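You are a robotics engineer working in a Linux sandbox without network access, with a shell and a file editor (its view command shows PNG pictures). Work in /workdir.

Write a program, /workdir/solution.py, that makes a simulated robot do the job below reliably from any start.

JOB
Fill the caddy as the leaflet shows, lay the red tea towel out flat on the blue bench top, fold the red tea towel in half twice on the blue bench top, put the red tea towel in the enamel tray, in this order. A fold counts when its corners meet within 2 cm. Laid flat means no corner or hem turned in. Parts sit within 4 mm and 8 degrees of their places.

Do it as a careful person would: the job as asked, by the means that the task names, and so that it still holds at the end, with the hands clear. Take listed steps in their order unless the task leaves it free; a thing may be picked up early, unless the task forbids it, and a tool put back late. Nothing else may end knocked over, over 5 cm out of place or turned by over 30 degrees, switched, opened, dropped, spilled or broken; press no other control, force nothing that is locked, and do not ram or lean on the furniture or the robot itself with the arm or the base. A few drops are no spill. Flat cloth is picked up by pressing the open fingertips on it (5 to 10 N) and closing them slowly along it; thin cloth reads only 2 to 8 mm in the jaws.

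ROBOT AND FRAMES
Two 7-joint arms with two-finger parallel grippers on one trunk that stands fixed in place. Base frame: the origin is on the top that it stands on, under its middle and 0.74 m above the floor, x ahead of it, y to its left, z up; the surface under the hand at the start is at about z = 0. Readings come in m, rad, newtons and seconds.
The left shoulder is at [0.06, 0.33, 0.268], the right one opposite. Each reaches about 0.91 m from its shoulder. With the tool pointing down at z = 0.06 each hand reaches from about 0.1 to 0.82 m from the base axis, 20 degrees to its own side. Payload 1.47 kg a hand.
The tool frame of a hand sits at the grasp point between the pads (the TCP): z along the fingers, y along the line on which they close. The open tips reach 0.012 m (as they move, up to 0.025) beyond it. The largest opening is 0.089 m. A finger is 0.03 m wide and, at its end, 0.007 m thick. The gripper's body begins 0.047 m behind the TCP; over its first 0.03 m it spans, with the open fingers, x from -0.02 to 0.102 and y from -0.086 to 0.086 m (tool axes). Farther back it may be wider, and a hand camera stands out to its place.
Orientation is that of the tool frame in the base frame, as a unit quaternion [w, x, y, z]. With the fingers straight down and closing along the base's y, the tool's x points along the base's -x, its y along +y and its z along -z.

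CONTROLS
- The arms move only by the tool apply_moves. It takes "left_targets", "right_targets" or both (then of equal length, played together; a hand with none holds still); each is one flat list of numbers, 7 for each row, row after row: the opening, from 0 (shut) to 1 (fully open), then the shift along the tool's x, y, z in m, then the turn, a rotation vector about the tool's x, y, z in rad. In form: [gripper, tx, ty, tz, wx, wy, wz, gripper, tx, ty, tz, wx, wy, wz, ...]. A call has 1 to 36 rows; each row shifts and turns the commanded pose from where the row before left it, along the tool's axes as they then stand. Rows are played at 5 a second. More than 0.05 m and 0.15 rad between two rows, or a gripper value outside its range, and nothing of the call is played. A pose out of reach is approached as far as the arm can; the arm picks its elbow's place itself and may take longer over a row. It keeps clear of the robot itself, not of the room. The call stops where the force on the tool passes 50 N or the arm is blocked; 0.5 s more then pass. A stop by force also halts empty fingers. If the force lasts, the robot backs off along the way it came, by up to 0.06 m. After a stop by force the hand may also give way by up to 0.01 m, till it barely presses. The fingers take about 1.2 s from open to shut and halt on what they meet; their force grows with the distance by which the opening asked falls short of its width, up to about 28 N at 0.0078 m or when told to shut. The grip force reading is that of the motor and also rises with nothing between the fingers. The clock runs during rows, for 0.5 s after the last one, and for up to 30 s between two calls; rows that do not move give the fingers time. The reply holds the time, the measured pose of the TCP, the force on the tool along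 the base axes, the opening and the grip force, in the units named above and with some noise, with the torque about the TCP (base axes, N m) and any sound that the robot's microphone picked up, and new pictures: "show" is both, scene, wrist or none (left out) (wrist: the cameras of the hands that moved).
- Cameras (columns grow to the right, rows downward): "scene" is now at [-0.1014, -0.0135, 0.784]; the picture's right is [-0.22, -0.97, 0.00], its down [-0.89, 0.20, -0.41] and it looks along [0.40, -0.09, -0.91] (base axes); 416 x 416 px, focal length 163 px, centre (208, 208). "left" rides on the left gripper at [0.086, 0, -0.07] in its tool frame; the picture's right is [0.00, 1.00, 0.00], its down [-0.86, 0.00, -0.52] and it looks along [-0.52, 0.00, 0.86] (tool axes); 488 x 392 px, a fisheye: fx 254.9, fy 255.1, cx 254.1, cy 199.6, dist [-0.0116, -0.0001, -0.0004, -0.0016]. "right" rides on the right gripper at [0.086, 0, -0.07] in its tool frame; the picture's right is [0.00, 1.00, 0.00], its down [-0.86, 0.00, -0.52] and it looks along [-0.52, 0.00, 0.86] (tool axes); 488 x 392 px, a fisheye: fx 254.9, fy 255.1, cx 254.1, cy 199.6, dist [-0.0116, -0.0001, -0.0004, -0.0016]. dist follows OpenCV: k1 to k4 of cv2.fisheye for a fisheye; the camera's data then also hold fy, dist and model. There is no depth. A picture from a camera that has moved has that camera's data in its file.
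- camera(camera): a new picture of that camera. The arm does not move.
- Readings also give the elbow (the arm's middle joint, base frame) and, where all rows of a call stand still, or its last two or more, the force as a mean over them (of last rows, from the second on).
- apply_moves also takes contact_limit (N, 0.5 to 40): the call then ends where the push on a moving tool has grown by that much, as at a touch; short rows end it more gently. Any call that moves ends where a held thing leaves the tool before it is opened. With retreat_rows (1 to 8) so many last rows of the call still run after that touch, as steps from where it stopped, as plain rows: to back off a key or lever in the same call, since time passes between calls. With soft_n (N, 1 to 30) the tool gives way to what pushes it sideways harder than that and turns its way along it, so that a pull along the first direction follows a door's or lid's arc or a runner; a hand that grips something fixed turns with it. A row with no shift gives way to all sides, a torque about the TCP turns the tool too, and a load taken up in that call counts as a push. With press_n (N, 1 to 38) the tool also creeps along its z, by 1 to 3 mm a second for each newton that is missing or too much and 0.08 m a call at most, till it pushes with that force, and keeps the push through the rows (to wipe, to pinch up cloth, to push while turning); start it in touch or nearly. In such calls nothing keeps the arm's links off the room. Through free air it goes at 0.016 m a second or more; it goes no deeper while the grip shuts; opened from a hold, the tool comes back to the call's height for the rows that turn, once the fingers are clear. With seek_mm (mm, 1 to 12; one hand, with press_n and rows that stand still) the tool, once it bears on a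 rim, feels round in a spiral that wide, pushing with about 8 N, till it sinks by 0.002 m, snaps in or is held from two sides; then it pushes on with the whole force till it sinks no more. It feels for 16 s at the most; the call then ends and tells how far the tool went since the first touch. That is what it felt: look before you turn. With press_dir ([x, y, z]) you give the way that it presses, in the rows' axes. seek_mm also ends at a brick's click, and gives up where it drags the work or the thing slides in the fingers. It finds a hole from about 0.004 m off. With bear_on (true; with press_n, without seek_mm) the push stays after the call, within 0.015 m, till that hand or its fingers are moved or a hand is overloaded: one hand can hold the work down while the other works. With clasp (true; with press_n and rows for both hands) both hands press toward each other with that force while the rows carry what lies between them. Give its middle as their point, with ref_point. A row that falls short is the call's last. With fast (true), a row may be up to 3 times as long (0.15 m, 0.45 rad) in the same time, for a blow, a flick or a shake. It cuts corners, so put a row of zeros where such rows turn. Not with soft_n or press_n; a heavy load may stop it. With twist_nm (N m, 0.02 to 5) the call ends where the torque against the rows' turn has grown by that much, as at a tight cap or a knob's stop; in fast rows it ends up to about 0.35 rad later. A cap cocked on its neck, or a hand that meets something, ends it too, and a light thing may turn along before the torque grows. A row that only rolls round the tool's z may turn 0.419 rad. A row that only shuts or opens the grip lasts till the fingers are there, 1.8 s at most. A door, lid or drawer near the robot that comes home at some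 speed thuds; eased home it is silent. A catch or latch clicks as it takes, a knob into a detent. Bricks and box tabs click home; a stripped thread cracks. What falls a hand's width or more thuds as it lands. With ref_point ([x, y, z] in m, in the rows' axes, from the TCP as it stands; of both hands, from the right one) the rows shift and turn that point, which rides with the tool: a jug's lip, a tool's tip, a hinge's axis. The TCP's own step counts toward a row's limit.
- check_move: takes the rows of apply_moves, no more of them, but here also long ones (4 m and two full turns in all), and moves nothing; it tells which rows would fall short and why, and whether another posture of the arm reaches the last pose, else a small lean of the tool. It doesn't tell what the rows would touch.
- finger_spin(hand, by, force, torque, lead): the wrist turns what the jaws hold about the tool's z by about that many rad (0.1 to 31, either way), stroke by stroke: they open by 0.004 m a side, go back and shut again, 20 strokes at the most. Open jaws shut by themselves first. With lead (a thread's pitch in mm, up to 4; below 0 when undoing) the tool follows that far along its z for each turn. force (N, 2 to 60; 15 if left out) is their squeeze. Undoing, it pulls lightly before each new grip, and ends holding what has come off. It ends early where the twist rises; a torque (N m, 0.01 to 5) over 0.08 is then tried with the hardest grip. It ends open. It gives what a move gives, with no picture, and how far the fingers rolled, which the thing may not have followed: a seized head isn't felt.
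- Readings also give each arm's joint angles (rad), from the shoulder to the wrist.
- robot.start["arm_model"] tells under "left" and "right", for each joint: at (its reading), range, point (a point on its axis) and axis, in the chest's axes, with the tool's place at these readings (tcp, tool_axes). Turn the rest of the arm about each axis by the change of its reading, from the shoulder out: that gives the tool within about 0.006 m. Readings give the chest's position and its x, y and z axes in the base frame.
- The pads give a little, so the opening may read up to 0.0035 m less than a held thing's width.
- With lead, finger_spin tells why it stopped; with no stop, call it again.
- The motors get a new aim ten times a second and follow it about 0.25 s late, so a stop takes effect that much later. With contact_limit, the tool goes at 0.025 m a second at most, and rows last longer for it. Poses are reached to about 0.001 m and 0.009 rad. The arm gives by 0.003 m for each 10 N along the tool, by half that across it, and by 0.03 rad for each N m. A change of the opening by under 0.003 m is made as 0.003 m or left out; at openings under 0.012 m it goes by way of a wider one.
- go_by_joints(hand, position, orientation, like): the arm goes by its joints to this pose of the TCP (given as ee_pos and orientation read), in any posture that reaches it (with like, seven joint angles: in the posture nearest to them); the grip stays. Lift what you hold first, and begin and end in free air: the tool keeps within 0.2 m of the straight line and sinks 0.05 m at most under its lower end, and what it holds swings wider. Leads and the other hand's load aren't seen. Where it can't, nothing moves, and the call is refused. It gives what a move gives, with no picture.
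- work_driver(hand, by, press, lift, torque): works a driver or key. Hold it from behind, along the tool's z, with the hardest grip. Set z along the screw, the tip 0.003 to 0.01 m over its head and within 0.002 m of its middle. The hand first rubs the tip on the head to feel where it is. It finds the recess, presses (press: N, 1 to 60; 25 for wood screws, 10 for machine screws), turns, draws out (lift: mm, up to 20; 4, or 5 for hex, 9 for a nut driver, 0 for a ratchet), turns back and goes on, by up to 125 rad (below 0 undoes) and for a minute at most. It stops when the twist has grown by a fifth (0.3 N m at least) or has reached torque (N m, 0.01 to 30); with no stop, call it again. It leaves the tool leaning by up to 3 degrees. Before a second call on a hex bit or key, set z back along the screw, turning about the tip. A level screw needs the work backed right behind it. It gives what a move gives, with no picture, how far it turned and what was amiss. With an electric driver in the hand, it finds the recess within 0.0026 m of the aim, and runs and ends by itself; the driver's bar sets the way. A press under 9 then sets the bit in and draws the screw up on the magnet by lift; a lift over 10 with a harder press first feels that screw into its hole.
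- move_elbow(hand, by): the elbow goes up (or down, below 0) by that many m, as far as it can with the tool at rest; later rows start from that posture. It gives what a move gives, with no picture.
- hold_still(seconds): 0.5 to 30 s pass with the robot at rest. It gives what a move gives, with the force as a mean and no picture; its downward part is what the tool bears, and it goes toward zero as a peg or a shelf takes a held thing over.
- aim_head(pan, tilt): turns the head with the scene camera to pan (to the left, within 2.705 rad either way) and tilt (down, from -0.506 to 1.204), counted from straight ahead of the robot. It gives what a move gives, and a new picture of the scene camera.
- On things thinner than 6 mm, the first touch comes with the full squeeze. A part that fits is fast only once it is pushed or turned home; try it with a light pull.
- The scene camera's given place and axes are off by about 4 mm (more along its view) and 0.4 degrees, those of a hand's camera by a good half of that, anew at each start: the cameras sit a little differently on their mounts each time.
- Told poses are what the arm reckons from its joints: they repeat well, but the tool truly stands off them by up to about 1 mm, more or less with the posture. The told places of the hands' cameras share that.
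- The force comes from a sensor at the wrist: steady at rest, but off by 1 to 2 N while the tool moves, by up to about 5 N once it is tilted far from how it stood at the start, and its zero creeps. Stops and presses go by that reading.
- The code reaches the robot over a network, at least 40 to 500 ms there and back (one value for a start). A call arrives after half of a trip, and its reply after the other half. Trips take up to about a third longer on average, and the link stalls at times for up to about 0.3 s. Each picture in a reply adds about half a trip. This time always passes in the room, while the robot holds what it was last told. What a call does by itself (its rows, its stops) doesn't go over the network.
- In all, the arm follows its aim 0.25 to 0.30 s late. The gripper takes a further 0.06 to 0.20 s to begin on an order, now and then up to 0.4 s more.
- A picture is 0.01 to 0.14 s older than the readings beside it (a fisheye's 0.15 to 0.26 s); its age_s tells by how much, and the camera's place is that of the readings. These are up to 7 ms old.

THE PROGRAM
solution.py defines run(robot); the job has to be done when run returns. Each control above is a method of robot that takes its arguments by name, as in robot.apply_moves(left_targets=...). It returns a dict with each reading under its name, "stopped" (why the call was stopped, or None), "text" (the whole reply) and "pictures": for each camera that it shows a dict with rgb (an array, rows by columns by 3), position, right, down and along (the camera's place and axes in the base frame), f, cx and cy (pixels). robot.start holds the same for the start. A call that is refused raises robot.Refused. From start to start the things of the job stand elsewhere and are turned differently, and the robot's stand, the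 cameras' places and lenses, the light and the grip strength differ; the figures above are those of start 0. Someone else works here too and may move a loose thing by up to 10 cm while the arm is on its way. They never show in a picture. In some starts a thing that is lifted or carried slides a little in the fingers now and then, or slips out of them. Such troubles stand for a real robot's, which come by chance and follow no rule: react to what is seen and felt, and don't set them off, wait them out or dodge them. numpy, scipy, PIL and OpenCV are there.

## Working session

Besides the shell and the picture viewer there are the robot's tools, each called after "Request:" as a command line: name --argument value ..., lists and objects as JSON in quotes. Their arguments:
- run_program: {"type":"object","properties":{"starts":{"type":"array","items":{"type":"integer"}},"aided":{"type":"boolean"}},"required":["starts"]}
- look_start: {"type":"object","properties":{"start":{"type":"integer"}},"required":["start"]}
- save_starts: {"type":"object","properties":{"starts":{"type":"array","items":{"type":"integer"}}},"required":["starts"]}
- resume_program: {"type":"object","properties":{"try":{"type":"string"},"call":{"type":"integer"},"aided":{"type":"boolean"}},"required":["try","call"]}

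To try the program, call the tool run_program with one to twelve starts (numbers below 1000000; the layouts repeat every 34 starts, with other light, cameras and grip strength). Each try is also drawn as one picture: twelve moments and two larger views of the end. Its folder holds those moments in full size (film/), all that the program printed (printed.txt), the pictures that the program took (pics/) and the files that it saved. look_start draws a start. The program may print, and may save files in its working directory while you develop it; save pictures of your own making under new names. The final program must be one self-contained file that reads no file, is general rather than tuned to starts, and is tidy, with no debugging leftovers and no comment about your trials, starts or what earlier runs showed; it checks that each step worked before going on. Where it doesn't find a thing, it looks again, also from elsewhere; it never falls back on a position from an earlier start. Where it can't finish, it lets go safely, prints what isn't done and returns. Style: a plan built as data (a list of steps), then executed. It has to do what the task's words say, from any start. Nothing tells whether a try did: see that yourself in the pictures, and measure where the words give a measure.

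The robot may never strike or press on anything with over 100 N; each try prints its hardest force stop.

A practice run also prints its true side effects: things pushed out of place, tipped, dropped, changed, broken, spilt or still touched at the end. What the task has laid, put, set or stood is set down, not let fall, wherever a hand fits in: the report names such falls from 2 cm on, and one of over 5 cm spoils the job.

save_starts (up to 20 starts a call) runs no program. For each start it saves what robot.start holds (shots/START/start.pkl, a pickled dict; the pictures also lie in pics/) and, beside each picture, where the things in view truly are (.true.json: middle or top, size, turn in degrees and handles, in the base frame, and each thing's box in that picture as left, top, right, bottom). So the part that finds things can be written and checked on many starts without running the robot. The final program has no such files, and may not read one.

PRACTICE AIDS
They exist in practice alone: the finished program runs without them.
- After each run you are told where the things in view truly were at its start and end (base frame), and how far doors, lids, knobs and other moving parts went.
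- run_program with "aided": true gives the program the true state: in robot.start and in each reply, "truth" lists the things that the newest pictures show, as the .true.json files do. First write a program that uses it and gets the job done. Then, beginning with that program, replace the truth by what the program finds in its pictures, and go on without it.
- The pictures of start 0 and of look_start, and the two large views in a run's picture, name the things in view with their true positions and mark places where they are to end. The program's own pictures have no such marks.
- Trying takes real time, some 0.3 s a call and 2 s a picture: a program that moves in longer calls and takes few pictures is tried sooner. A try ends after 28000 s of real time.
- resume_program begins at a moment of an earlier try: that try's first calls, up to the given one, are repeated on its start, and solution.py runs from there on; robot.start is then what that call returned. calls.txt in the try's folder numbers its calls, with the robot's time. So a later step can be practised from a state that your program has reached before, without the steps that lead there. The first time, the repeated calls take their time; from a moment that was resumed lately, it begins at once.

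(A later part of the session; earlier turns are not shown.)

```bash
cd /workdir && ls && cat dev/tl.sh && cat dev/src/45_fold.py
```

```text
__pycache__
dev
pics
runs
shots
solution.py
start0
#!/bin/bash
# towel log without the per-call lines
for d in "$@"; do echo "== $d"; sed -n '/^STEP/,$p' runs/$d/log.txt | grep -v '^  #\|^  File\|^    \|^  >> *$' | cut -c1-200; done


# ---------------------------------------------------------------- working the towel

CAMERA = vec(0.086, 0, -0.07)       # where a hand's camera rides, in the tool frame
PARKED = Pose(vec(0.36, 0.36, 0.2), down(0))
INWARD = {LEFT: rad(-90), RIGHT: rad(90)}
STRIP_SIZE = TOWEL_SIZE * (0.5, 1)


def by_tip(tip, axes, width=None):
    """The pose that puts the middle between the fingertips at a point."""
    return Pose(tip - tip_reach(width or 0) * axes[:, 2], axes, width)


def by_finger(tip, axes, width, side):
    """The pose that puts the tip of the finger on one side at a point."""
    return by_tip(tip - axes[:, 1] * np.sign(axes[:2, 1] @ side) * max(width, 0.004) / 2, axes, width)


class Folding:
    """Lays the towel flat, folds it and puts it in the tray. It is always measured with the right hand's camera."""

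    def __init__(self, rig, filling):
        self.rig, self.filling = rig, filling
        self.tray = self.edge = self.cloth = None

    # -- looking

    def look(self, point, height, yaw=0.0):
        """A view from a height with a point in its middle, and the left hand out of the way."""
        if length(self.rig.pose(LEFT).point - PARKED.point) > 0.01:
            self.rig.travel(LEFT, PARKED)
        self.lift(RIGHT, vec(point, 0.2))
        self.rig.travel(RIGHT, Pose(vec(point + 0.26 * height * ray(yaw), height) - down(yaw) @ CAMERA, down(yaw)))
        return self.rig.look(RIGHT)

    def lift(self, hand, point):
        """Take a low right hand to a point, rising only there: close to its base, its elbow would go too far back."""
        here = self.rig.pose(hand)
        if hand == RIGHT and here.point[2] < 0.11:
            self.rig.move({hand: [Pose(vec(point[:2], z), here.axes) for z in (0.09, point[2])]})

    def see_tray(self):
        self.tray = find_tray([self.look(vec(0.38, 0.05), 0.4, rad(90))])
        self.tray = find_tray([self.look(self.tray.centre, 0.3, rad(90))])
        log("TRAY", error_tray(self.tray))

    def see(self, centre, height=0.38, yaw=0.0):
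        """Measure the towel, from further places while a part of it is out of sight."""
        views = [self.look(centre, height, yaw)]
        self.cloth = Cloth(views)
        for side in (1, -1):
            if not self.cloth.whole:
                views.append(self.look(vec(0.4, centre[1] + 0.1 * side), 0.38, side * rad(90)))
                self.cloth = Cloth(views)
        note(self.cloth)
        return self.cloth

    def berth(self, wish, margin):
        """The box nearest to a wished one that keeps a margin from all other things, or as much of it as can be."""
        balls = self.filling.obstacles()
        things = np.vstack([balls[balls[:, 2] < 0.02], at_height(at_height(self.tray.sides(), 0), 0).reshape(-1, 4),
                            *(vec(arm.base, 0, 0.055) for arm in self.rig.arms.values())])
        shifts = grid(np.arange(-0.02, 0.001, 0.004), np.arange(-0.06, 0.061, 0.001)).reshape(-1, 2)
        rooms = (wish.outside(things[:, :2] - shifts[:, None]) - things[:, 3]).min(1)
        best = np.argmax(4 * np.minimum(rooms, margin) - np.linalg.norm(shifts, axis=1))
        log("BERTH", wish.centre + shifts[best], "room %.3f" % rooms[best])
        return wish._replace(centre=wish.centre + shifts[best])

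    # -- what the hands do

    def fingertips(self, paths, width=0.0):
        """Paths of (point, yaw) as poses just over the cloth; a hand leans over its fingers' flat side to reach far."""
        poses = {}
        for hand, path in paths.items():
            home, side = self.rig.arms[hand].base - path[0][0], across(ray(path[0][1]))
            lean = np.clip((length(home) - 0.68) / 0.15, 0, 0.35)
            poses[hand] = [by_tip(vec(point, 0.008), down(yaw, lean, side * np.sign(side @ home)), width) for point, yaw in path]
        return poses

    def come_down(self, paths):
        """Bring hands from above to the starts of their paths, with the arms posed to follow these."""
        for hand in sorted(paths, reverse=True):
            first, last = paths[hand][0], paths[hand][-1]
            way = [Pose(vec(first.point[:2], 0.12), first.axes), *paths[hand], raised(last, 0.03)]
            self.lift(hand, way[0].point)
            self.rig.travel(hand, way[0], self.rig.arms[hand].best_swing(way))
        self.rig.move({hand: [raised(path[0], 0.02), path[0]] for hand, path in paths.items()}, step=0.03)
        return paths

    def draw(self, paths, force=4, step=0.006):
        """Press the fingertips on the cloth and draw it along."""
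        self.rig.move({hand: path[1:] for hand, path in paths.items()}, step=step, turn=0.06, rest=5, press_n=force)
        self.rig.rise(paths, 0.06)

    def slide(self, boxes, holds, width=0.0, **options):
        """Draw the whole towel from box to box; holds gives each hand's (point, yaw) in the box's frame."""
        paths = {hand: [(box.at(point), box.angle + yaw) for box in boxes] for hand, (point, yaw) in holds.items()}
        self.draw(self.come_down(self.fingertips(paths, width)), **options)

    def pinch(self, edges, outward, reach, width, lean):
        """Grip the cloth by its edge: one finger stays on it, the other pushes the edge up against that one."""
        widths = [width] * 5 + [*np.linspace(width, 0.016, int((width - 0.016) / 0.004) + 2), 0, 0, 0]
        paths = {hand: [by_tip(vec(point + (max(w, 0.003) / 2 - reach) * outward, 0.008), down(yaw, lean, outward))._replace(width=w)
                        for w in widths] for hand, (point, yaw) in edges.items()}
        self.rig.play(self.come_down(paths), press_n=8)
        self.check_grip(edges)

    def check_grip(self, hands):
        log("GRIP", [self.rig.read(hand, "gripper_width") for hand in hands])
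        if any(self.rig.read(hand, "gripper_width") < 0.001 for hand in hands):
            raise Failed("the jaws missed the towel")

    def unhand(self, hands, outward, width):
        """Open the jaws slowly, following the edge as it drops, and lift the hands off."""
        poses = {hand: self.rig.pose(hand) for hand in hands}
        self.rig.play({hand: [Pose(pose.point + vec(outward * w / 4, 0), pose.axes, w)
                              for w in (0, 0, *np.linspace(0.013, width, 4), width)] for hand, pose in poses.items()})
        self.rig.move({hand: [raised(pose, 0.012), Pose(pose.point + 0.04 * UP, down(yaw_of(pose.axes)))]
                       for hand, pose in ((hand, self.rig.pose(hand)) for hand in hands)})

    # -- laying it flat

    def open_flap(self, flap):
        """Draw a turned-in corner out with one hand, while the other pins the cloth behind it; then brush it over."""
        rig, box, (depth, corner, outward) = self.rig, self.cloth.box, flap
        tip = corner - (2 * depth - 0.017) * outward
        pin = box.nearest(corner - max(0.39, 2 * depth + 0.15) * outward, inset=0.04)
        yaw = heading(across(outward) * np.sign(-outward[1]))
        hand, other = (LEFT, RIGHT) if outward[1] > 0 else (RIGHT, LEFT)
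        log("FLAP depth %.3f" % depth, tip, outward)
        paths = self.come_down(self.fingertips({hand: [(tip + 0.014 * outward, yaw), (corner - 0.035 * outward, yaw)],
                                                other: [(pin, yaw)]}))
        rig.shift([other], 0, rest=4, press_n=8, bear_on=True)
        self.draw({hand: paths[hand]}, step=0.012)
        rig.move({hand: [by_tip(vec(corner - back * outward, z), rig.pose(hand).axes)
                         for back, z in ((0.11, 0.035), (0.11, 0.006), (0.03, 0.006), (0.04, 0.03))]}, step=0.02)
        rig.rise([other], 0.08)

    def square_up(self, goal, corners):
        """Draw two opposite corners to their places."""
        inward = goal.corners(0.03) - goal.corners()
        paths = {hand: [(points[corner] + inward[corner], goal.angle + INWARD[hand]) for points in (self.cloth.corners, goal.corners())]
                 for hand, corner in zip(HANDS, corners)}
        self.draw(self.come_down(self.fingertips(paths)))

    def lay_flat(self):
        self.see_tray()
        y = self.tray.centre[1] - 0.22
        self.edge = find_bench_edge([self.look(vec(0.53, y), 0.25, rad(90))], y)
        log("EDGE %.4f" % self.edge)
        goal = self.berth(Box(vec(self.edge - 0.186, self.tray.centre[1] - 0.35), 0.0, TOWEL_SIZE), 0.012)
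        for attempt in range(10):
            cloth = self.see(goal.centre)
            box = cloth.box._replace(size=TOWEL_SIZE)
            flaps = [flap for flap in map(cloth.flap, (NEAR_RIGHT, NEAR_LEFT, FAR_RIGHT, FAR_LEFT)) if flap.depth > 0.03]
            errors = np.linalg.norm(cloth.corners - goal.corners(), axis=1)
            log("FLAPS", [round(cloth.flap(k).depth, 3) for k in range(4)], errors)
            if np.linalg.norm(box.corners() - goal.corners(), axis=1).max() > (0.05 if attempt else 0.008):
                self.slide([box, goal], {LEFT: ((-0.105, 0.11), rad(-25)), RIGHT: ((0.105, -0.165), rad(-25))})
            elif flaps:
                for flap in flaps:
                    self.open_flap(flap)
            elif errors.max() > 0.008:
                self.square_up(goal, (FAR_LEFT, NEAR_RIGHT) if errors.argmax() in (FAR_LEFT, NEAR_RIGHT) else (NEAR_LEFT, FAR_RIGHT))
            else:
                return
        raise Failed("the towel does not lie flat")

    # -- the first fold

    def fold_lengthwise(self):
        """Carry the two far corners over to the near ones."""
        rig, box, corners = self.rig, self.cloth.box, self.cloth.corners
        back, left = -ray(box.angle), across(ray(box.angle))
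        yaws = {hand: box.angle + INWARD[hand] for hand in HANDS}
        starts = {LEFT: corners[FAR_LEFT] - 0.015 * left, RIGHT: corners[FAR_RIGHT] + 0.015 * left}
        ends = {LEFT: corners[NEAR_LEFT] - 0.015 * left, RIGHT: corners[NEAR_RIGHT] + 0.015 * left}
        self.pinch({hand: (starts[hand], yaws[hand]) for hand in HANDS}, -back, 0.033, 0.045, rad(1.5))
        leans = {hand: np.clip((length(ends[hand] - rig.arms[hand].base) - 0.205) / 0.27, 0, rad(10)) for hand in HANDS}
        arc = [(0.04, 0.012), (0.24, 0.055), (0.43, 0.1), (0.52, 0.1), (0.73, 0.056), (0.95, 0.012), (1, 0.012)]
        rig.move({hand: [by_tip(vec(starts[hand] + 0.033 * back + (ends[hand] - starts[hand] - 0.066 * back) * share, z),
                                down(yaws[hand], leans[hand] * share, back)) for share, z in arc] for hand in HANDS},
                 step=0.02, turn=0.1)
        peek("landed")
        self.unhand(HANDS, back, 0.06)
        self.pat({hand: (ends[hand] - 0.01 * back, yaws[hand]) for hand in HANDS}, back)
        self.see(box.centre)

    def pat(self, spots, outward):
        """Smooth down edges that stand up, coming from behind them."""
        self.rig.move({hand: [by_tip(vec(point - back * outward, z), down(yaw), 0.0)
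                              for back, z in ((0.022, 0.05), (0.022, 0.016), (0, 0.005))] for hand, (point, yaw) in spots.items()}, step=0.012)
        self.rig.shift(spots, 0, rest=3, press_n=6)
        self.rig.rise(spots, 0.06)

    # -- the second fold

    def turn_strip(self):
        """Turn the folded strip a quarter turn, so that one end hangs a little over the bench's far edge."""
        box = self.cloth.box
        end = vec(self.edge + 0.012 - TOWEL_SIZE[1] / 2, self.tray.centre[1] - 0.22)
        way = [self.berth(Box(box.centre + (end - box.centre) * share, rad(angle), STRIP_SIZE), 0.012)
               for angle, share in ((10, 0), (20, 0), (45, (0.1, 0.1)), (70, (0.6, 0.55)))]
        self.slide([box, *way, Box(end, rad(90), STRIP_SIZE)], {LEFT: ((0, 0.15), INWARD[LEFT]), RIGHT: ((0, -0.15), INWARD[RIGHT])},
                   force=5, width=0.085, step=0.011)
        self.see(end, 0.32, rad(90))

    def fold_across(self):
        """Scoop up the end that hangs over the edge, as one turns a page, and carry it over to the other end."""
        rig, box, corners = self.rig, self.cloth.box, self.cloth.corners
        ahead, left, yaw = ray(box.angle), across(ray(box.angle)), box.angle + rad(90)
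        start, axes = corners[FAR_RIGHT] + 0.052 * left + 0.002 * ahead, down(yaw, rad(30), ahead)

        def scoop(out, z, width=0.075):
            return by_finger(vec(start + out * ahead, z), axes, width, ahead)

        def tip(point, z, lean):
            return by_tip(vec(point, z), down(yaw, rad(lean), ahead))

        rig.travel(RIGHT, Pose(vec(start, 0.15), down(yaw)))
        rig.move({RIGHT: [scoop(0.015, 0.03), scoop(0.015, -0.03), scoop(-0.011, -0.03)]}, step=0.02)
        rig.move({RIGHT: [scoop(-0.011, -0.012), scoop(-0.016, -0.002), scoop(-0.022, 0.008)]}, step=0.005)
        rig.play({RIGHT: [scoop(-0.022, 0.008, width) for width in (*np.linspace(0.075, 0.014, 8), 0, 0)]})
        self.check_grip([RIGHT])
        pull = (0.718 - start[0]) * ahead
        rig.move({RIGHT: [tip(start - 0.017 * ahead, 0.023, 30), tip(start + 0.02 * ahead, 0.04, 15), tip(start + pull, 0.075, 0)]},
                 step=0.015, turn=0.08)
        near = corners[NEAR_RIGHT] + pull + 0.037 * ahead
        near = peek("pulled", near)
        end = near + 0.052 * left + 0.02 * ahead
        rig.move({RIGHT: [tip(end + out * ahead + aside * left, z, lean) for out, aside, z, lean in (
            (0.29, 0, 0.13, 0), (0.2, 0.025, 0.15, 0), (0.125, 0.035, 0.11, -10), (0.055, 0.035, 0.052, -20),
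            (0.02, 0.014, 0.025, -20), (0.005, 0, 0.016, -20), (0, 0, 0.016, -20))]}, step=0.02, turn=0.1)
        self.unhand([RIGHT], -ahead, 0.05)
        self.see(end + 0.095 * ahead + 0.025 * left, 0.28, rad(90))

    # -- into the tray

    def put_in_tray(self):
        """Grip the folded towel by its doubled crease and draw it over the rim into the tray."""
        rig, box = self.rig, self.cloth.box
        left = across(ray(box.angle))
        start = box.at((0.08 - box.size[0] / 2, box.size[1] / 2))
        rig.travel(RIGHT, Pose(vec(0.36, -0.45, 0.25), down(rad(30))))
        self.pinch({LEFT: (start, box.angle)}, left, 0.04, 0.062, rad(3))
        axes = [down(self.tray.angle, rad(lean), left) for lean in (20, 30, 30, 25, 20, 20)]
        way = [start - 0.028 * left, *self.tray.at([(-0.032, y) for y in (-0.1325, -0.0725, 0.004, 0.034, 0.039)])]
        rig.move({LEFT: [by_tip(vec(point, z), turn) for point, z, turn in zip(way, (0.03, 0.075, 0.075, 0.04, 0.018, 0.016), axes)]},
                 step=0.015, turn=0.1)
        self.unhand([LEFT], left, 0.045)
        self.see(self.tray.centre, 0.3, rad(90))
```

```bash
cd /workdir && cat dev/src/40_cloth.py
```

```text
# ---------------------------------------------------------------- seeing the towel and the tray

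TOWEL_SIZE = vec(0.31, 0.45)
TRAY_SIZE, TRAY_TOP, TRAY_LIP = vec(0.3, 0.225), 0.03, 0.004
ENAMEL = Colour((-0.05, -0.04, 0.3), (0.06, 0.06, 0.8))
FAR_LEFT, NEAR_LEFT, NEAR_RIGHT, FAR_RIGHT = range(4)
SIGNS = np.array([(1, 1), (-1, 1), (-1, -1), (1, -1)])
FOLD_HEIGHT = 0.01      # how high the bulge of a loose fold stands over the cloth
Flap = namedtuple("Flap", "depth corner outward")


class Box(namedtuple("Box", "centre angle size")):
    """A rectangle on the bench."""

    def at(self, local):
        return self.centre + turned(local, self.angle)

    def corners(self, inset=0.0):
        return self.at(SIGNS * (self.size / 2 - inset))

    def sides(self, count=40):
        return np.linspace(self.corners(), np.roll(self.corners(), -1, 0), count, axis=1)

    def nearest(self, point, inset):
        return self.at(np.clip(turned(point - self.centre, -self.angle), inset - self.size / 2, self.size / 2 - inset))

    def outside(self, points):
        """How far points lie outside the rectangle; below 0 within."""
        return (np.abs(turned(points - self.centre, -self.angle)) - self.size / 2).max(-1)


def disc(radius, step):
    return cv2.getStructuringElement(cv2.MORPH_ELLIPSE, (2 * round(radius / step) + 1,) * 2)


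class Cloth:
    """The towel's outline in some views, the box that its straight sides lie on, and its outermost corners."""

    def __init__(self, views, z=0.003):
        plan = Plan(views, lambda view: view.tone[..., 0].copy(), ((0.05, 0.68), (-0.75, 0.32)), z, step=0.001)
        red = cv2.morphologyEx(np.uint8(plan.value > 0.45), cv2.MORPH_CLOSE, disc(0.009, plan.step))
        _, labels, sizes, _ = cv2.connectedComponentsWithStats(red)
        if sizes[1:, 4].max(initial=0) * plan.step ** 2 < 0.01:
            raise Failed("the towel is not in sight")
        red = np.uint8(labels == 1 + sizes[1:, 4].argmax())
        mask = red | cv2.dilate(red, np.ones((17, 17))) & (plan.value > 0.02) & (plan.seen > 0.5)
        columns, rows = max(cv2.findContours(mask, cv2.RETR_EXTERNAL, cv2.CHAIN_APPROX_NONE)[0], key=len)[:, 0].T
        self.outline = plan.places[rows, columns]
        eye = views[0].eye
        self.raised_outline = self.outline + (eye[:2] - self.outline) * FOLD_HEIGHT / eye[2]
        self.whole = cv2.erode(plan.seen, disc(0.002, plan.step))[rows, columns].min() > 0.5
        self.box = max(map(self.box_at, rad(np.arange(-45, 45, 0.5))), key=lambda box: np.exp(
            -np.abs(box.outside(self.outline)) / 0.004).sum())
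        self.corners = self.outline[(self.outline @ turned(SIGNS, self.box.angle).T).argmax(0)]

    def box_at(self, angle):
        low, high = np.percentile(turned(self.outline, -angle), (1, 99), axis=0)
        return Box(turned((low + high) / 2, angle), angle, high - low)

    def flap(self, index):
        """A corner that is turned in, mirrored over the fold that cuts it off the outline."""
        corner, angle = self.box.corners()[index], self.box.angle
        for _ in range(3):
            distances = np.linalg.norm(self.outline - corner, axis=1)
            near = self.outline[distances < 3.2 * distances.min() + 0.02]
            corner = turned((turned(near, -angle) * SIGNS[index]).max(0) * SIGNS[index], angle)
        normals = turned(SIGNS[index] * ray(rad(np.arange(10, 81))).reshape(2, -1).T, angle)
        depths = ((corner - self.raised_outline) @ normals.T).min(0)
        return Flap(depths.max(), corner, normals[depths.argmax()])


def find_tray(views):
    plan = Plan(views, lambda view: view.like(ENAMEL), ((0.1, 0.7), (-0.3, 0.4)), TRAY_TOP - 0.003)
    pose, score = plan.match(lambda local: (np.abs(local) < TRAY_SIZE / 2 + TRAY_LIP).all(-1), TRAY_SIZE,
                             rad(np.arange(-30, 31)))
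    log("TRAY score %.2f" % score)
    if score < 0.3:
        raise Failed("the tray is not in sight")
    return Box(pose[:2], pose[2], TRAY_SIZE)


def find_bench_edge(views, y):
    """The x at which the bench top ends, ahead of the robot and about this y."""
    plan = Plan(views, lambda view: view.tone[..., 0] - view.tone[..., 1], ((0.45, 0.7), (y - 0.1, y + 0.1)), 0, step=0.001)
    blue = ((plan.value < -0.25) & (plan.seen > 0.5)).mean(1) > 0.15
    if not blue.any() or plan.seen[np.flatnonzero(blue)[-1] + 1:][:5].sum() == 0:
        raise Failed("the edge of the bench is not in sight")
    return plan.places[blue, 0, 0].max()
```

```bash
cd /workdir && cat dev/src/10_core.py
```

```text
"""Fill the sauce caddy, lay the tea towel flat, fold it twice and put it in the enamel tray.

Lengths are in metres and angles in radians, in the robot's base frame.
"""
from collections import namedtuple

import cv2
import numpy as np
from scipy.optimize import least_squares
from scipy.spatial.distance import cdist
from scipy.spatial.transform import Rotation

rad = np.radians
LEFT, RIGHT = HANDS = ("left", "right")
OPEN = 0.089            # widest opening of the jaws
ELBOW_BACK = -0.075     # the elbows stay ahead of this x, clear of what stands behind the robot


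class Failed(Exception):
    """A step cannot go on as planned."""


# ---------------------------------------------------------------- geometry

def vec(*values):
    return np.hstack(values).astype(float)


def length(v):
    return float(np.linalg.norm(v))


def unit(v):
    return np.asarray(v, float) / length(v)


def heading(v):
    return float(np.arctan2(v[1], v[0]))


def ray(angle):
    return vec(np.cos(angle), np.sin(angle))


def turned(points, angle):
    c, s = np.cos(angle), np.sin(angle)
    return np.asarray(points, float) @ np.array([[c, s], [-s, c]])


def across(v):
    """The direction a quarter turn to the left of v."""
    return vec(-v[1], v[0])


def wrap(angle):
    return (angle + np.pi) % (2 * np.pi) - np.pi


def spin(rotvec):
    return Rotation.from_rotvec(rotvec).as_matrix()


def rotvec_of(matrix):
    return Rotation.from_matrix(matrix).as_rotvec()


def at_height(points, z):
    points = np.asarray(points, float)
    return np.concatenate([points, np.broadcast_to(z, points.shape[:-1])[..., None]], -1)


def down(yaw, lean=0.0, toward=None):
    """Tool axes with the fingers down and the camera toward yaw; the hand's top leans toward a direction."""
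    c, s = np.cos(yaw), np.sin(yaw)
    toward = ray(yaw) if toward is None else toward
    return spin(lean * vec(across(toward), 0)) @ np.array([[c, s, 0], [s, -c, 0], [0, 0, -1.0]])


def yaw_of(axes):
    return heading(axes[:2, 0] + across(axes[:2, 1]))


def lean_of(axes):
    """How far the hand's top leans toward its camera."""
    return -np.arcsin(axes[2, 0])


def tip_reach(width):
    """How far the fingertips stand beyond the TCP at this opening."""
    return 0.026 - 0.013 * (width / OPEN) ** 2.5


Pose = namedtuple("Pose", "point axes width", defaults=[None])


# ---------------------------------------------------------------- the robot

class Arm:
    """Kinematic model of one arm, to choose postures and to foresee where the links will go."""

    def __init__(self, start, hand):
        model, chest = start["arm_model"][hand], np.array(start["chest position"])
        self.zero, self.limits = np.array(model["at"]), np.array(model["range"])
        self.axes = np.array([unit(axis) for axis in model["axis"]])
        self.points = np.array(model["point"]) + chest
        self.tool = Pose(np.array(model["tcp"]) + chest, np.array(model["tool_axes"]).T)
        self.base = self.points[0, :2]
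        self.sign = 1 if hand == RIGHT else -1

    def links(self, joints):
        """The tool's pose, and a point and the axis of each joint."""
        turns = spin(self.axes * (joints - self.zero)[:, None])
        frame, shift, points, axes = np.eye(3), np.zeros(3), [], []
        for point, axis, turn in zip(self.points, self.axes, turns):
            points.append(frame @ point + shift)
            axes.append(frame @ axis)
            shift, frame = shift + frame @ (point - turn @ point), frame @ turn
        return Pose(frame @ self.tool.point + shift, frame @ self.tool.axes), np.array(points), np.array(axes)

    def solve(self, joints, pose, swing=None):
        """Joints for a pose, by least motion from the given ones; swing puts the elbow that far to the left."""
        side = vec(across(unit(pose.point[:2] - self.base)), 0)
        for _ in range(60):
            tool, points, axes = self.links(joints)
            error = vec(pose.point - tool.point, rotvec_of(pose.axes @ tool.axes.T))
            jacobian = np.vstack([np.cross(axes, tool.point - points).T, axes.T])
            if swing is not None:
                error = vec(error, np.clip(swing - (points[3] - points[1]) @ side, -0.02, 0.02))
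                jacobian = np.vstack([jacobian, vec(np.cross(axes[:3], points[3] - points[:3]) @ side, 0, 0, 0, 0)])
            if np.abs(error).max() < 5e-4:
                return joints
            step = jacobian.T @ np.linalg.solve(jacobian @ jacobian.T + 1e-4 * np.eye(len(error)), error)
            joints = joints + step * min(1, 0.25 / np.abs(step).max())
        return None

    def posture(self, pose, swing=0.0):
        """Joints for a pose with the elbow up, swung outward where it would stand too far back."""
        bearing = heading(pose.point[:2] - self.base)
        joints = vec(self.sign * bearing, 0.1, 0, 2.0, 0, 1.1, -self.sign * wrap(yaw_of(pose.axes) - bearing))
        for extra in np.arange(0, 0.13, 0.04):
            joints = self.solve(joints, pose, swing - np.sign(bearing) * extra)
            if joints is None or (np.abs(joints - self.limits.mean(1)) > np.ptp(self.limits, axis=1) / 2 - 0.05).any():
                return None
            if self.links(joints)[1][3, 0] > ELBOW_BACK + 0.02:
                return joints
        return None

    def best_swing(self, path):
        """The elbow's swing at a path's start that keeps it from going too far back on the way."""
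        def least_x(swing):
            joints, least = self.posture(path[0], swing), ELBOW_BACK + 0.03
            for pose in path[1:]:
                joints = None if joints is None else self.solve(joints, pose)
                least = -1 if joints is None else min(least, self.links(joints)[1][3, 0])
            return least
        return max((0.0, 0.04, -0.04, 0.08, -0.08), key=least_x)

    def balls(self, joints):
        """Centres and radii of balls that fill the arm and its hand."""
        tool, points, _ = self.links(joints)
        hand = tool.point + np.array([[0, 0, -0.27], [0, 0, -0.12], [0, -0.04, -0.07], [0, 0.04, -0.07],
                                      [0.03, 0, -0.12], [0.082, 0, -0.08]]) @ tool.axes.T
        rods = [(points[1], points[3], 0.055), (points[3], points[5], 0.05), (points[5], points[6], 0.05),
                (*hand[0:2], 0.05), (*hand[2:4], 0.035), (*hand[4:6], 0.028)]
        return (np.vstack([np.linspace(a, b, 9) for a, b, _ in rods]), np.repeat([r for _, _, r in rods], 9))


class Rig:
    """The robot's controls, in terms of poses in the base frame."""

    def __init__(self, robot):
        self.robot, self.reply = robot, robot.start
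        self.arms = {hand: Arm(robot.start, hand) for hand in HANDS}
        self.width = {hand: 0.0 if self.read(hand, "finger_force") > 5 else min(OPEN, self.read(hand, "gripper_width"))
                      for hand in HANDS}
        self.mount = {hand: np.zeros(6) for hand in HANDS}

    def read(self, hand, what):
        return self.reply[f"{hand}_{what}"]

    def pose(self, hand):
        w, x, y, z = self.read(hand, "orientation")
        return Pose(np.array(self.read(hand, "ee_pos")), Rotation.from_quat([x, y, z, w]).as_matrix(), self.width[hand])

    def look(self, hand):
        tool = self.pose(hand)._replace(width=self.read(hand, "gripper_width"))
        return View(self.robot.camera(camera=hand)["pictures"][hand], self.mount[hand], tool)

    def foresee(self, paths):
        """Refuse paths on which an elbow would go too far back or the arms would meet."""
        joints = {hand: np.array(self.read(hand, "joint angles")) for hand in HANDS}
        count = len(next(iter(paths.values())))
        room_now = None
        for index in [*range(0, count - 1, 2), count - 1]:
            for hand in paths:
                joints[hand] = self.arms[hand].solve(joints[hand], paths[hand][index])
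                if joints[hand] is None:
                    raise Failed(f"a pose is out of the {hand} arm's reach")
            (a, ra), (b, rb) = (self.arms[hand].balls(joints[hand]) for hand in HANDS)
            room = (min(self.arms[hand].links(joints[hand])[1][3, 0] for hand in paths) - ELBOW_BACK,
                    (np.linalg.norm(a[:, None] - b, axis=2) - ra[:, None] - rb).min())
            room_now = room_now or room
            if any(later < min(0, now - 0.003) for later, now in zip(room, room_now)):
                raise Failed("the arms have no room for a move")

    def play(self, paths, **options):
        """Play one row between each two poses of each hand's path. With contact_limit, tells if it touched."""
        self.foresee(paths)
        rows = {hand: [vec(b.width / OPEN, a.axes.T @ (b.point - a.point), rotvec_of(a.axes.T @ b.axes))
                       for a, b in zip(path, path[1:])] for hand, path in paths.items()}
        for first in range(0, len(next(iter(rows.values()))), 36):
            targets = {f"{hand}_targets": vec(*rows[hand][first:first + 36]).tolist() for hand in rows}
            self.reply = self.robot.apply_moves(**targets, **options)
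            self.width.update({hand: paths[hand][:first + 37][-1].width for hand in paths})
            stop = self.reply["stopped"]
            if stop and ("left the tool" in stop or not {"contact_limit", "seek_mm"} & set(options)):
                raise Failed(stop)
            if stop:
                return True
            if "out of reach" in self.reply["text"] or "meet the other arm" in self.reply["text"]:
                raise Failed("a pose is out of reach")
        return False

    def move(self, goals, step=0.04, turn=0.14, rest=0, **options):
        """Take each hand through its poses in straight lines, after resting for some rows."""
        paths = {hand: [self.pose(hand)] * (1 + rest) for hand in goals}
        for poses in zip(*goals.values()):
            legs = [(paths[hand], paths[hand][-1], pose, rotvec_of(pose.axes @ paths[hand][-1].axes.T))
                    for hand, pose in zip(goals, poses)]
            count = max(1, *(int(np.ceil(max(length(b.point - a.point) / step, length(w) / turn)))
                             for _, a, b, w in legs))
            for path, a, b, w in legs:
                width = a.width if b.width is None else b.width
                path += [Pose(a.point + (b.point - a.point) * t, spin(w * t) @ a.axes, width)
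                         for t in np.arange(1, count + 1) / count]
        return self.play(paths, **options)

    def shift(self, hands, offset, width=None, **options):
        poses = {hand: self.pose(hand) for hand in hands}
        return self.move({hand: [Pose(p.point + offset, p.axes, width)] for hand, p in poses.items()}, **options)

    def rise(self, hands, z, **options):
        """Move hands straight up or down to a height."""
        poses = {hand: self.pose(hand) for hand in hands}
        return self.move({hand: [Pose(vec(p.point[:2], z), p.axes)] for hand, p in poses.items()}, **options)

    def swing(self, hand, goal, **options):
        """Go straight to a pose, turning the hand the way round that its wrist allows."""
        start, base = self.pose(hand), self.arms[hand].base
        bearings = [heading(p.point[:2] - base) for p in (start, goal)]
        yaws = [yaw_of(p.axes) for p in (start, goal)]
        turn = wrap(yaws[1] - bearings[1]) - wrap(yaws[0] - bearings[0]) + wrap(bearings[1] - bearings[0])
        half = Pose((start.point + goal.point) / 2, spin([0, 0, turn / 2]) @ start.axes, goal.width)
        return self.move({hand: [half, goal] if abs(turn) > 2 else [goal]}, **options)

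    def travel(self, hand, goal, swing=0.0):
        """Take an empty hand through free air to a pose, with the arm in a known posture."""
        floor = max(0.12, min(goal.point[2], 0.2))
        if self.pose(hand).point[2] < floor - 0.01:
            self.rise([hand], floor)
        joints = self.arms[hand].posture(goal, swing)
        if joints is None:
            raise Failed(f"a pose is out of the {hand} arm's reach")
        x, y, z, w = Rotation.from_matrix(goal.axes).as_quat()
        try:
            self.reply = self.robot.go_by_joints(hand=hand, position=goal.point.tolist(),
                                                 orientation=[w, x, y, z], like=joints.tolist())
        except self.robot.Refused:
            self.swing(hand, Pose(goal.point, goal.axes))
        if self.reply["stopped"]:
            raise Failed(self.reply["stopped"])

    def holds(self, hand):
        return self.width[hand] == 0 and self.read(hand, "finger_force") > 5

    def let_go(self, hands):
        """Lower whatever the hands hold till it rests, open them and lift them clear."""
        holding = [hand for hand in hands if self.holds(hand)]
        if holding:
            self.rise(holding, 0.028, step=0.01, contact_limit=3)
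        for hand in hands:
            self.shift([hand], 0, width=min(self.read(hand, "gripper_width") + 0.02, OPEN))
            self.rise([hand], max(0.2, self.pose(hand).point[2]))
```

```bash
cd /workdir && cat dev/src/99_debug.py | sed -n '1,200p'; cat dev/src/20_view.py
```

```text
# ======== development only
import pickle, traceback, time
np.set_printoptions(precision=4, suppress=True, linewidth=200)
LOG = open('log.txt', 'w', buffering=1)
def log(*a): print(*a, file=LOG)
TRUTH = {}
SHOTS = []
class Spy:
    def __init__(s, robot):
        s.r = robot; s.start = robot.start; s.Refused = robot.Refused; s.n = 0; s.last = robot.start
        TRUTH.update({t['name']: t for t in robot.start.get('truth', [])})
    def __getattr__(s, name):
        def call(**kw):
            try: r = getattr(s.r, name)(**kw)
            except s.Refused as e:
                log('  >> REFUSED', name, e); raise
            s.n += 1
            TRUTH.update({t['name']: t for t in r.get('truth', [])})
            if name == 'camera':
                SHOTS.append(dict(mount=RIG[0].mount[kw['camera']] if RIG[0] else None, n=s.n, cam=kw['camera'], truth=dict(TRUTH), seen=[t['name'] for t in r.get('truth', [])], tag=TAG[0],
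                                  state={k: v for k, v in s.last.items() if k.startswith(('left_', 'right_'))}))
                log('  #%d pic %d %s' % (s.n, len(SHOTS) - 1, kw['camera']))
                pickle.dump(SHOTS, open('shots.pkl', 'wb'))
            else:
                s.last = r
                for l in r['text'].split('\n'):
                    if not l.startswith(('left_', 'right_', 'clock', 'chest', 'head', 'left joints', 'right joints', 'hardest', 'stops so')): log('  >>', l)
                for h in HANDS:
                    if kw.get('hand') == h or h + '_targets' in kw:
                        log('  #%d' % s.n, name[:5], h[0], r[h + '_ee_pos'], 'F', r[h + '_ft_force'], 'w', r[h + '_gripper_width'], r[h + '_finger_force'], 't', r['clock'], 'elb', np.round(r[h + '_elbow'], 2))
            return r
        return call
TAG = ['']
def error(part, found):
    t = TRUTH.get(part.name)
    if not t or found is None: return ''
    return 'err %s tilt %s' % (np.round(1000 * (found.foot + found.axis * part.kind.height / 2 - t['centre']), 1), t.get('tilt'))
def dev_fill(rig):
    rig.travel(LEFT, Pose(vec(0.35, 0.25, 0.3), down(0)))
    f = Filling(rig)
    for part in LEAFLET: f.put(part)
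    return f

def dev_topple(rig, which):
    rig.travel(LEFT, Pose(vec(0.35, 0.25, 0.3), down(0)))
    f = Filling(rig)
    for i, part in enumerate(LEAFLET):
        if i in which:
            f.survey()
            point = f.loose[part].foot + part.kind.grip_z * UP
            g = f.roomiest(part, [(Pose(point, down(yaw, rad(22)), 0.06), 0.001 * abs(yaw - 2 * np.sin(100 * point[0]))) for yaw in rad(np.arange(-150, 121, 15))])
            f.take(part, g)
            d = vec(ray(yaw_of(g.axes)), 0); R = spin(np.cross(d, UP) * rad(42))
            foot = f.loose[part].foot + 0.014 * UP + 0.03 * d
            rig.shift([RIGHT], 0.014 * UP)
            rig.move({RIGHT: [Pose(foot + R @ (part.kind.grip_z * UP), R @ g.axes)]})
            rig.shift([RIGHT], 0, width=0.07); rig.rise([RIGHT], 0.2); rig.robot.hold_still(seconds=2)
            f.loose = {}; log("TOPPLED", part.name, -d)
        f.put(part)

RIG = [None]
def tcorn(): return np.array(TRUTH['red tea towel']['own_corners'])
def note(cloth=None, tag=''):
    if 'red tea towel' not in TRUTH: return
    t = TRUTH['red tea towel']; c = tcorn(); d = lambda i, j: int(1000 * length(c[i] - c[j]))
    log("TOWEL", TAG[0], tag, (1000 * c).round().astype(int).tolist(), 'open', t.get('lies_open'), 'top', t['top_z'], 'gaps 01 %d 32 %d | 03 %d 12 %d 02 %d 13 %d' % (d(0, 1), d(3, 2), d(0, 3), d(1, 2), d(0, 2), d(1, 3)))
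    if cloth is not None:
        log("  SEEN", cloth.whole, cloth.box.centre, '%.1f' % np.degrees(cloth.box.angle), cloth.box.size, (1000 * cloth.corners).round().astype(int).tolist())
def error_tray(box):
    t = TRUTH.get('enamel tray')
    return (box.centre, box.angle) if not t else ((1000 * (box.centre - t['centre'][:2])).round(1), np.degrees(box.angle))
def peek(tag, default=None):
    RIG[0].look(RIGHT); note(None, tag)
    if default is not None:
        c = tcorn(); log("  GUESS", default); return (c[0, :2] + c[1, :2]) / 2
def dev_known(rig):
    """a Filling as it is after its job, from pictures"""
    RIG[0] = rig; f = Filling(rig)
    f.views = f.look_round(LOOKOUTS[0]); f.sheet = find_sheet(f.views)
    k = TRUTH['sauce caddy']; f.caddy = vec(k['centre'][:2], rad((k['yaw'] % 180) - 90)); f.placed = list(LEAFLET)
    return f
def dev_towel(rig, f, steps=('lay_flat', 'fold_lengthwise', 'turn_strip', 'fold_across', 'put_in_tray'), w=None):
    RIG[0] = rig; w = w or Folding(rig, f)
    for step in steps:
        TAG[0] = step; log("STEP", step, 'call', rig.robot.n); getattr(w, step)()
    return w


# ---------------------------------------------------------------- pictures

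BENCH_COLOUR = vec(95, 135, 170)
Colour = namedtuple("Colour", "middle spread")      # as tones: log red/green, log blue/green, log brightness
BENCH = Colour((-0.31, 0.2, -0.05), (0.06, 0.06, 0.35))


def grid(xs, ys):
    return np.stack(np.meshgrid(xs, ys, indexing="ij"), -1)


def circle(centre, radius, count=24):
    angles = np.arange(count) * 2 * np.pi / count
    return np.asarray(centre) + radius * np.stack([np.cos(angles), np.sin(angles)], -1)


def pick(image, pixels):
    """The values of an image at any array of places."""
    flat = pixels.reshape(-1, 2).astype(np.float32)
    rows = np.resize(flat, (-(-len(flat) // 1024), 1024, 2))
    values = cv2.remap(image, rows, None, cv2.INTER_LINEAR, borderMode=cv2.BORDER_CONSTANT)
    return values.reshape(-1, *image.shape[2:])[:len(flat)].reshape(*pixels.shape[:-1], *image.shape[2:])


class View:
    """One picture of a hand's camera, with its colours balanced on the bench top.

    mount corrects the camera's told place: a shift and a turn in the camera's own axes.
    """

    def __init__(self, picture, mount, tool):
        self.picture, self.layers = picture, {}
        self.remount(mount)
        rgb = picture["rgb"].astype(np.float32)
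        self.free = self._free_pixels(rgb, tool)
        pixels = self.project(at_height(grid(np.arange(0.1, 0.55, 0.01), np.arange(-0.9, 0.3, 0.01)), 0))
        colours = pick(rgb, pixels)[pick(self.free, pixels) > 0.5]
        bench = colours[(colours[:, 2] > 1.15 * colours[:, 0]) & (colours.max(1) < 250)]
        self.rgb = rgb * (BENCH_COLOUR / np.median(bench, 0) if len(bench) > 20 else 1).astype(np.float32)
        red, green, blue = np.log(cv2.GaussianBlur(self.rgb, (0, 0), 0.7) + 12).transpose(2, 0, 1)
        self.tone = np.dstack([red - green, blue - green, (red + green + blue) / 3 - np.log(BENCH_COLOUR + 12).mean()])

    def _free_pixels(self, rgb, tool):
        """1 where the picture shows the room, 0 on the hand and outside the lens's circle."""
        free = (cv2.erode(cv2.dilate(rgb.max(2), np.ones((5, 5))), np.ones((13, 13))) > 6).astype(np.float32)
        half, tip = tool.width / 2, tip_reach(tool.width)
        for side in (-1, 1):
            finger = [(x, side * (half + y), z) for x in (-0.018, 0.018)
                      for y, z in ((-0.002, tip + 0.002), (0.01, tip + 0.002), (-0.002, -0.045), (0.05, -0.04))]
            pixels = self.project(tool.point + np.array(finger) @ tool.axes.T)
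            cv2.fillConvexPoly(free, cv2.convexHull(pixels.astype(np.int32)), 0)
        free[int(self.project(tool.point - 0.038 * tool.axes[:, 2])[1]):] = 0
        return free

    def remount(self, mount):
        told = np.array([self.picture[key] for key in ("right", "down", "along")]).T
        self.eye, self.axes = np.array(self.picture["position"]) + told @ mount[:3], told @ spin(mount[3:])

    def project(self, points):
        x, y, z = np.moveaxis((points - self.eye) @ self.axes, -1, 0)
        radius = np.hypot(x, y) + 1e-9
        angle = np.arctan2(radius, z)
        scale = angle * np.polyval([*self.picture["dist"][::-1], 1], np.minimum(angle, 1.6) ** 2) / radius
        return np.stack([self.picture["cx"] + self.picture["f"] * x * scale,
                         self.picture["cy"] + self.picture["fy"] * y * scale], -1)

    def like(self, colour):
        """For each pixel, 0 to 1, how well it has a colour."""
        if colour not in self.layers:
            misfit = (((self.tone - colour.middle) / colour.spread) ** 2).sum(2)
            self.layers[colour] = (1 / (1 + (misfit / 7) ** 3)).astype(np.float32)
        return self.layers[colour]

    def at(self, layer, points):
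        """A layer's values where points appear, and 1 or 0 for whether each is in sight."""
        pixels = self.project(points)
        return pick(layer, pixels), pick(self.free, pixels)


class Plan:
    """A layer of the views (a function of a view) as it lies on a level plane, seen from above."""

    def __init__(self, views, layer, area, z, step=0.002):
        self.step, self.places = step, grid(np.arange(*area[0], step), np.arange(*area[1], step))
        values, seen = np.swapaxes([view.at(layer(view), at_height(self.places, z)) for view in views], 0, 1)
        self.seen = seen.max(0)
        self.value = (values * seen).sum(0) / (seen.sum(0) + 1e-3)

    def match(self, inside, size, angles):
        """The (x, y, angle) at which a flat shape fits best, and how well, up to 1."""
        offsets = np.arange(-int(length(size) / 2 / self.step) - 8, 0) * self.step
        offsets = grid(*[vec(offsets, 0, -offsets[::-1])] * 2)
        best = (-1, None)
        for angle in angles:
            local = turned(offsets, -angle)
            shape = inside(local)
            rest = ~shape & (np.abs(local) < np.array(size) / 2 + 0.012).all(-1)
            stencil = (shape / shape.sum() - rest / rest.sum()).astype(np.float32)
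            fit = cv2.filter2D((self.value - 0.5) * self.seen, -1, stencil, borderType=cv2.BORDER_CONSTANT)
            if fit.max() > best[0]:
                best = (fit.max(), vec(self.places.reshape(-1, 2)[fit.argmax()], angle))
        return best[1], best[0]


def fit_edges(views, curves, guess, slack, reaches=(5, 3, 2)):
    """Adjust a model's values, each within about its slack, till its curves lie on edges in the views.

    Gives the values and, for each curve, the share of its points that found an edge.
    """
    values = guess
    for reach in reaches:
        steps, marks = np.arange(-reach - 1, reach + 1.1, 0.25), []
        for view in views:
            pixels = view.project(curves(values, view))
            normals = np.gradient(pixels, axis=-2)[..., ::-1] * [1, -1]
            normals /= np.linalg.norm(normals, axis=-1, keepdims=True)
            tones = pick(view.tone, pixels[..., None, :] + normals[..., None, :] * steps[:, None])
            tones = np.exp(tones[..., 2:] / 2) * np.concatenate([tones[..., :2], 2 + 0 * tones[..., 2:]], -1)
            contrast = np.linalg.norm(tones[..., 8:, :] - tones[..., :-8, :], axis=-1)
            weight = pick(view.free, pixels) * np.clip(contrast.max(-1) / 0.1 - 0.5, 0, 1)
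            marks.append((pixels + normals * steps[4:-4][contrast.argmax(-1), None], normals, weight))

        def misses(trial):
            return np.array([((view.project(curves(trial, view)) - edges) * normals).sum(-1)
                             for view, (edges, normals, _) in zip(views, marks)])

        weights = np.array([weight for *_, weight in marks])
        values = least_squares(lambda trial: vec(weights.ravel() * np.arctan(misses(trial).ravel() / reach * 2) * reach,
                                                 (trial - guess) / slack * 2), values, x_scale=slack).x
    return values, (weights * (np.abs(misses(values)) < 1.2)).mean(-1).max(0)
```

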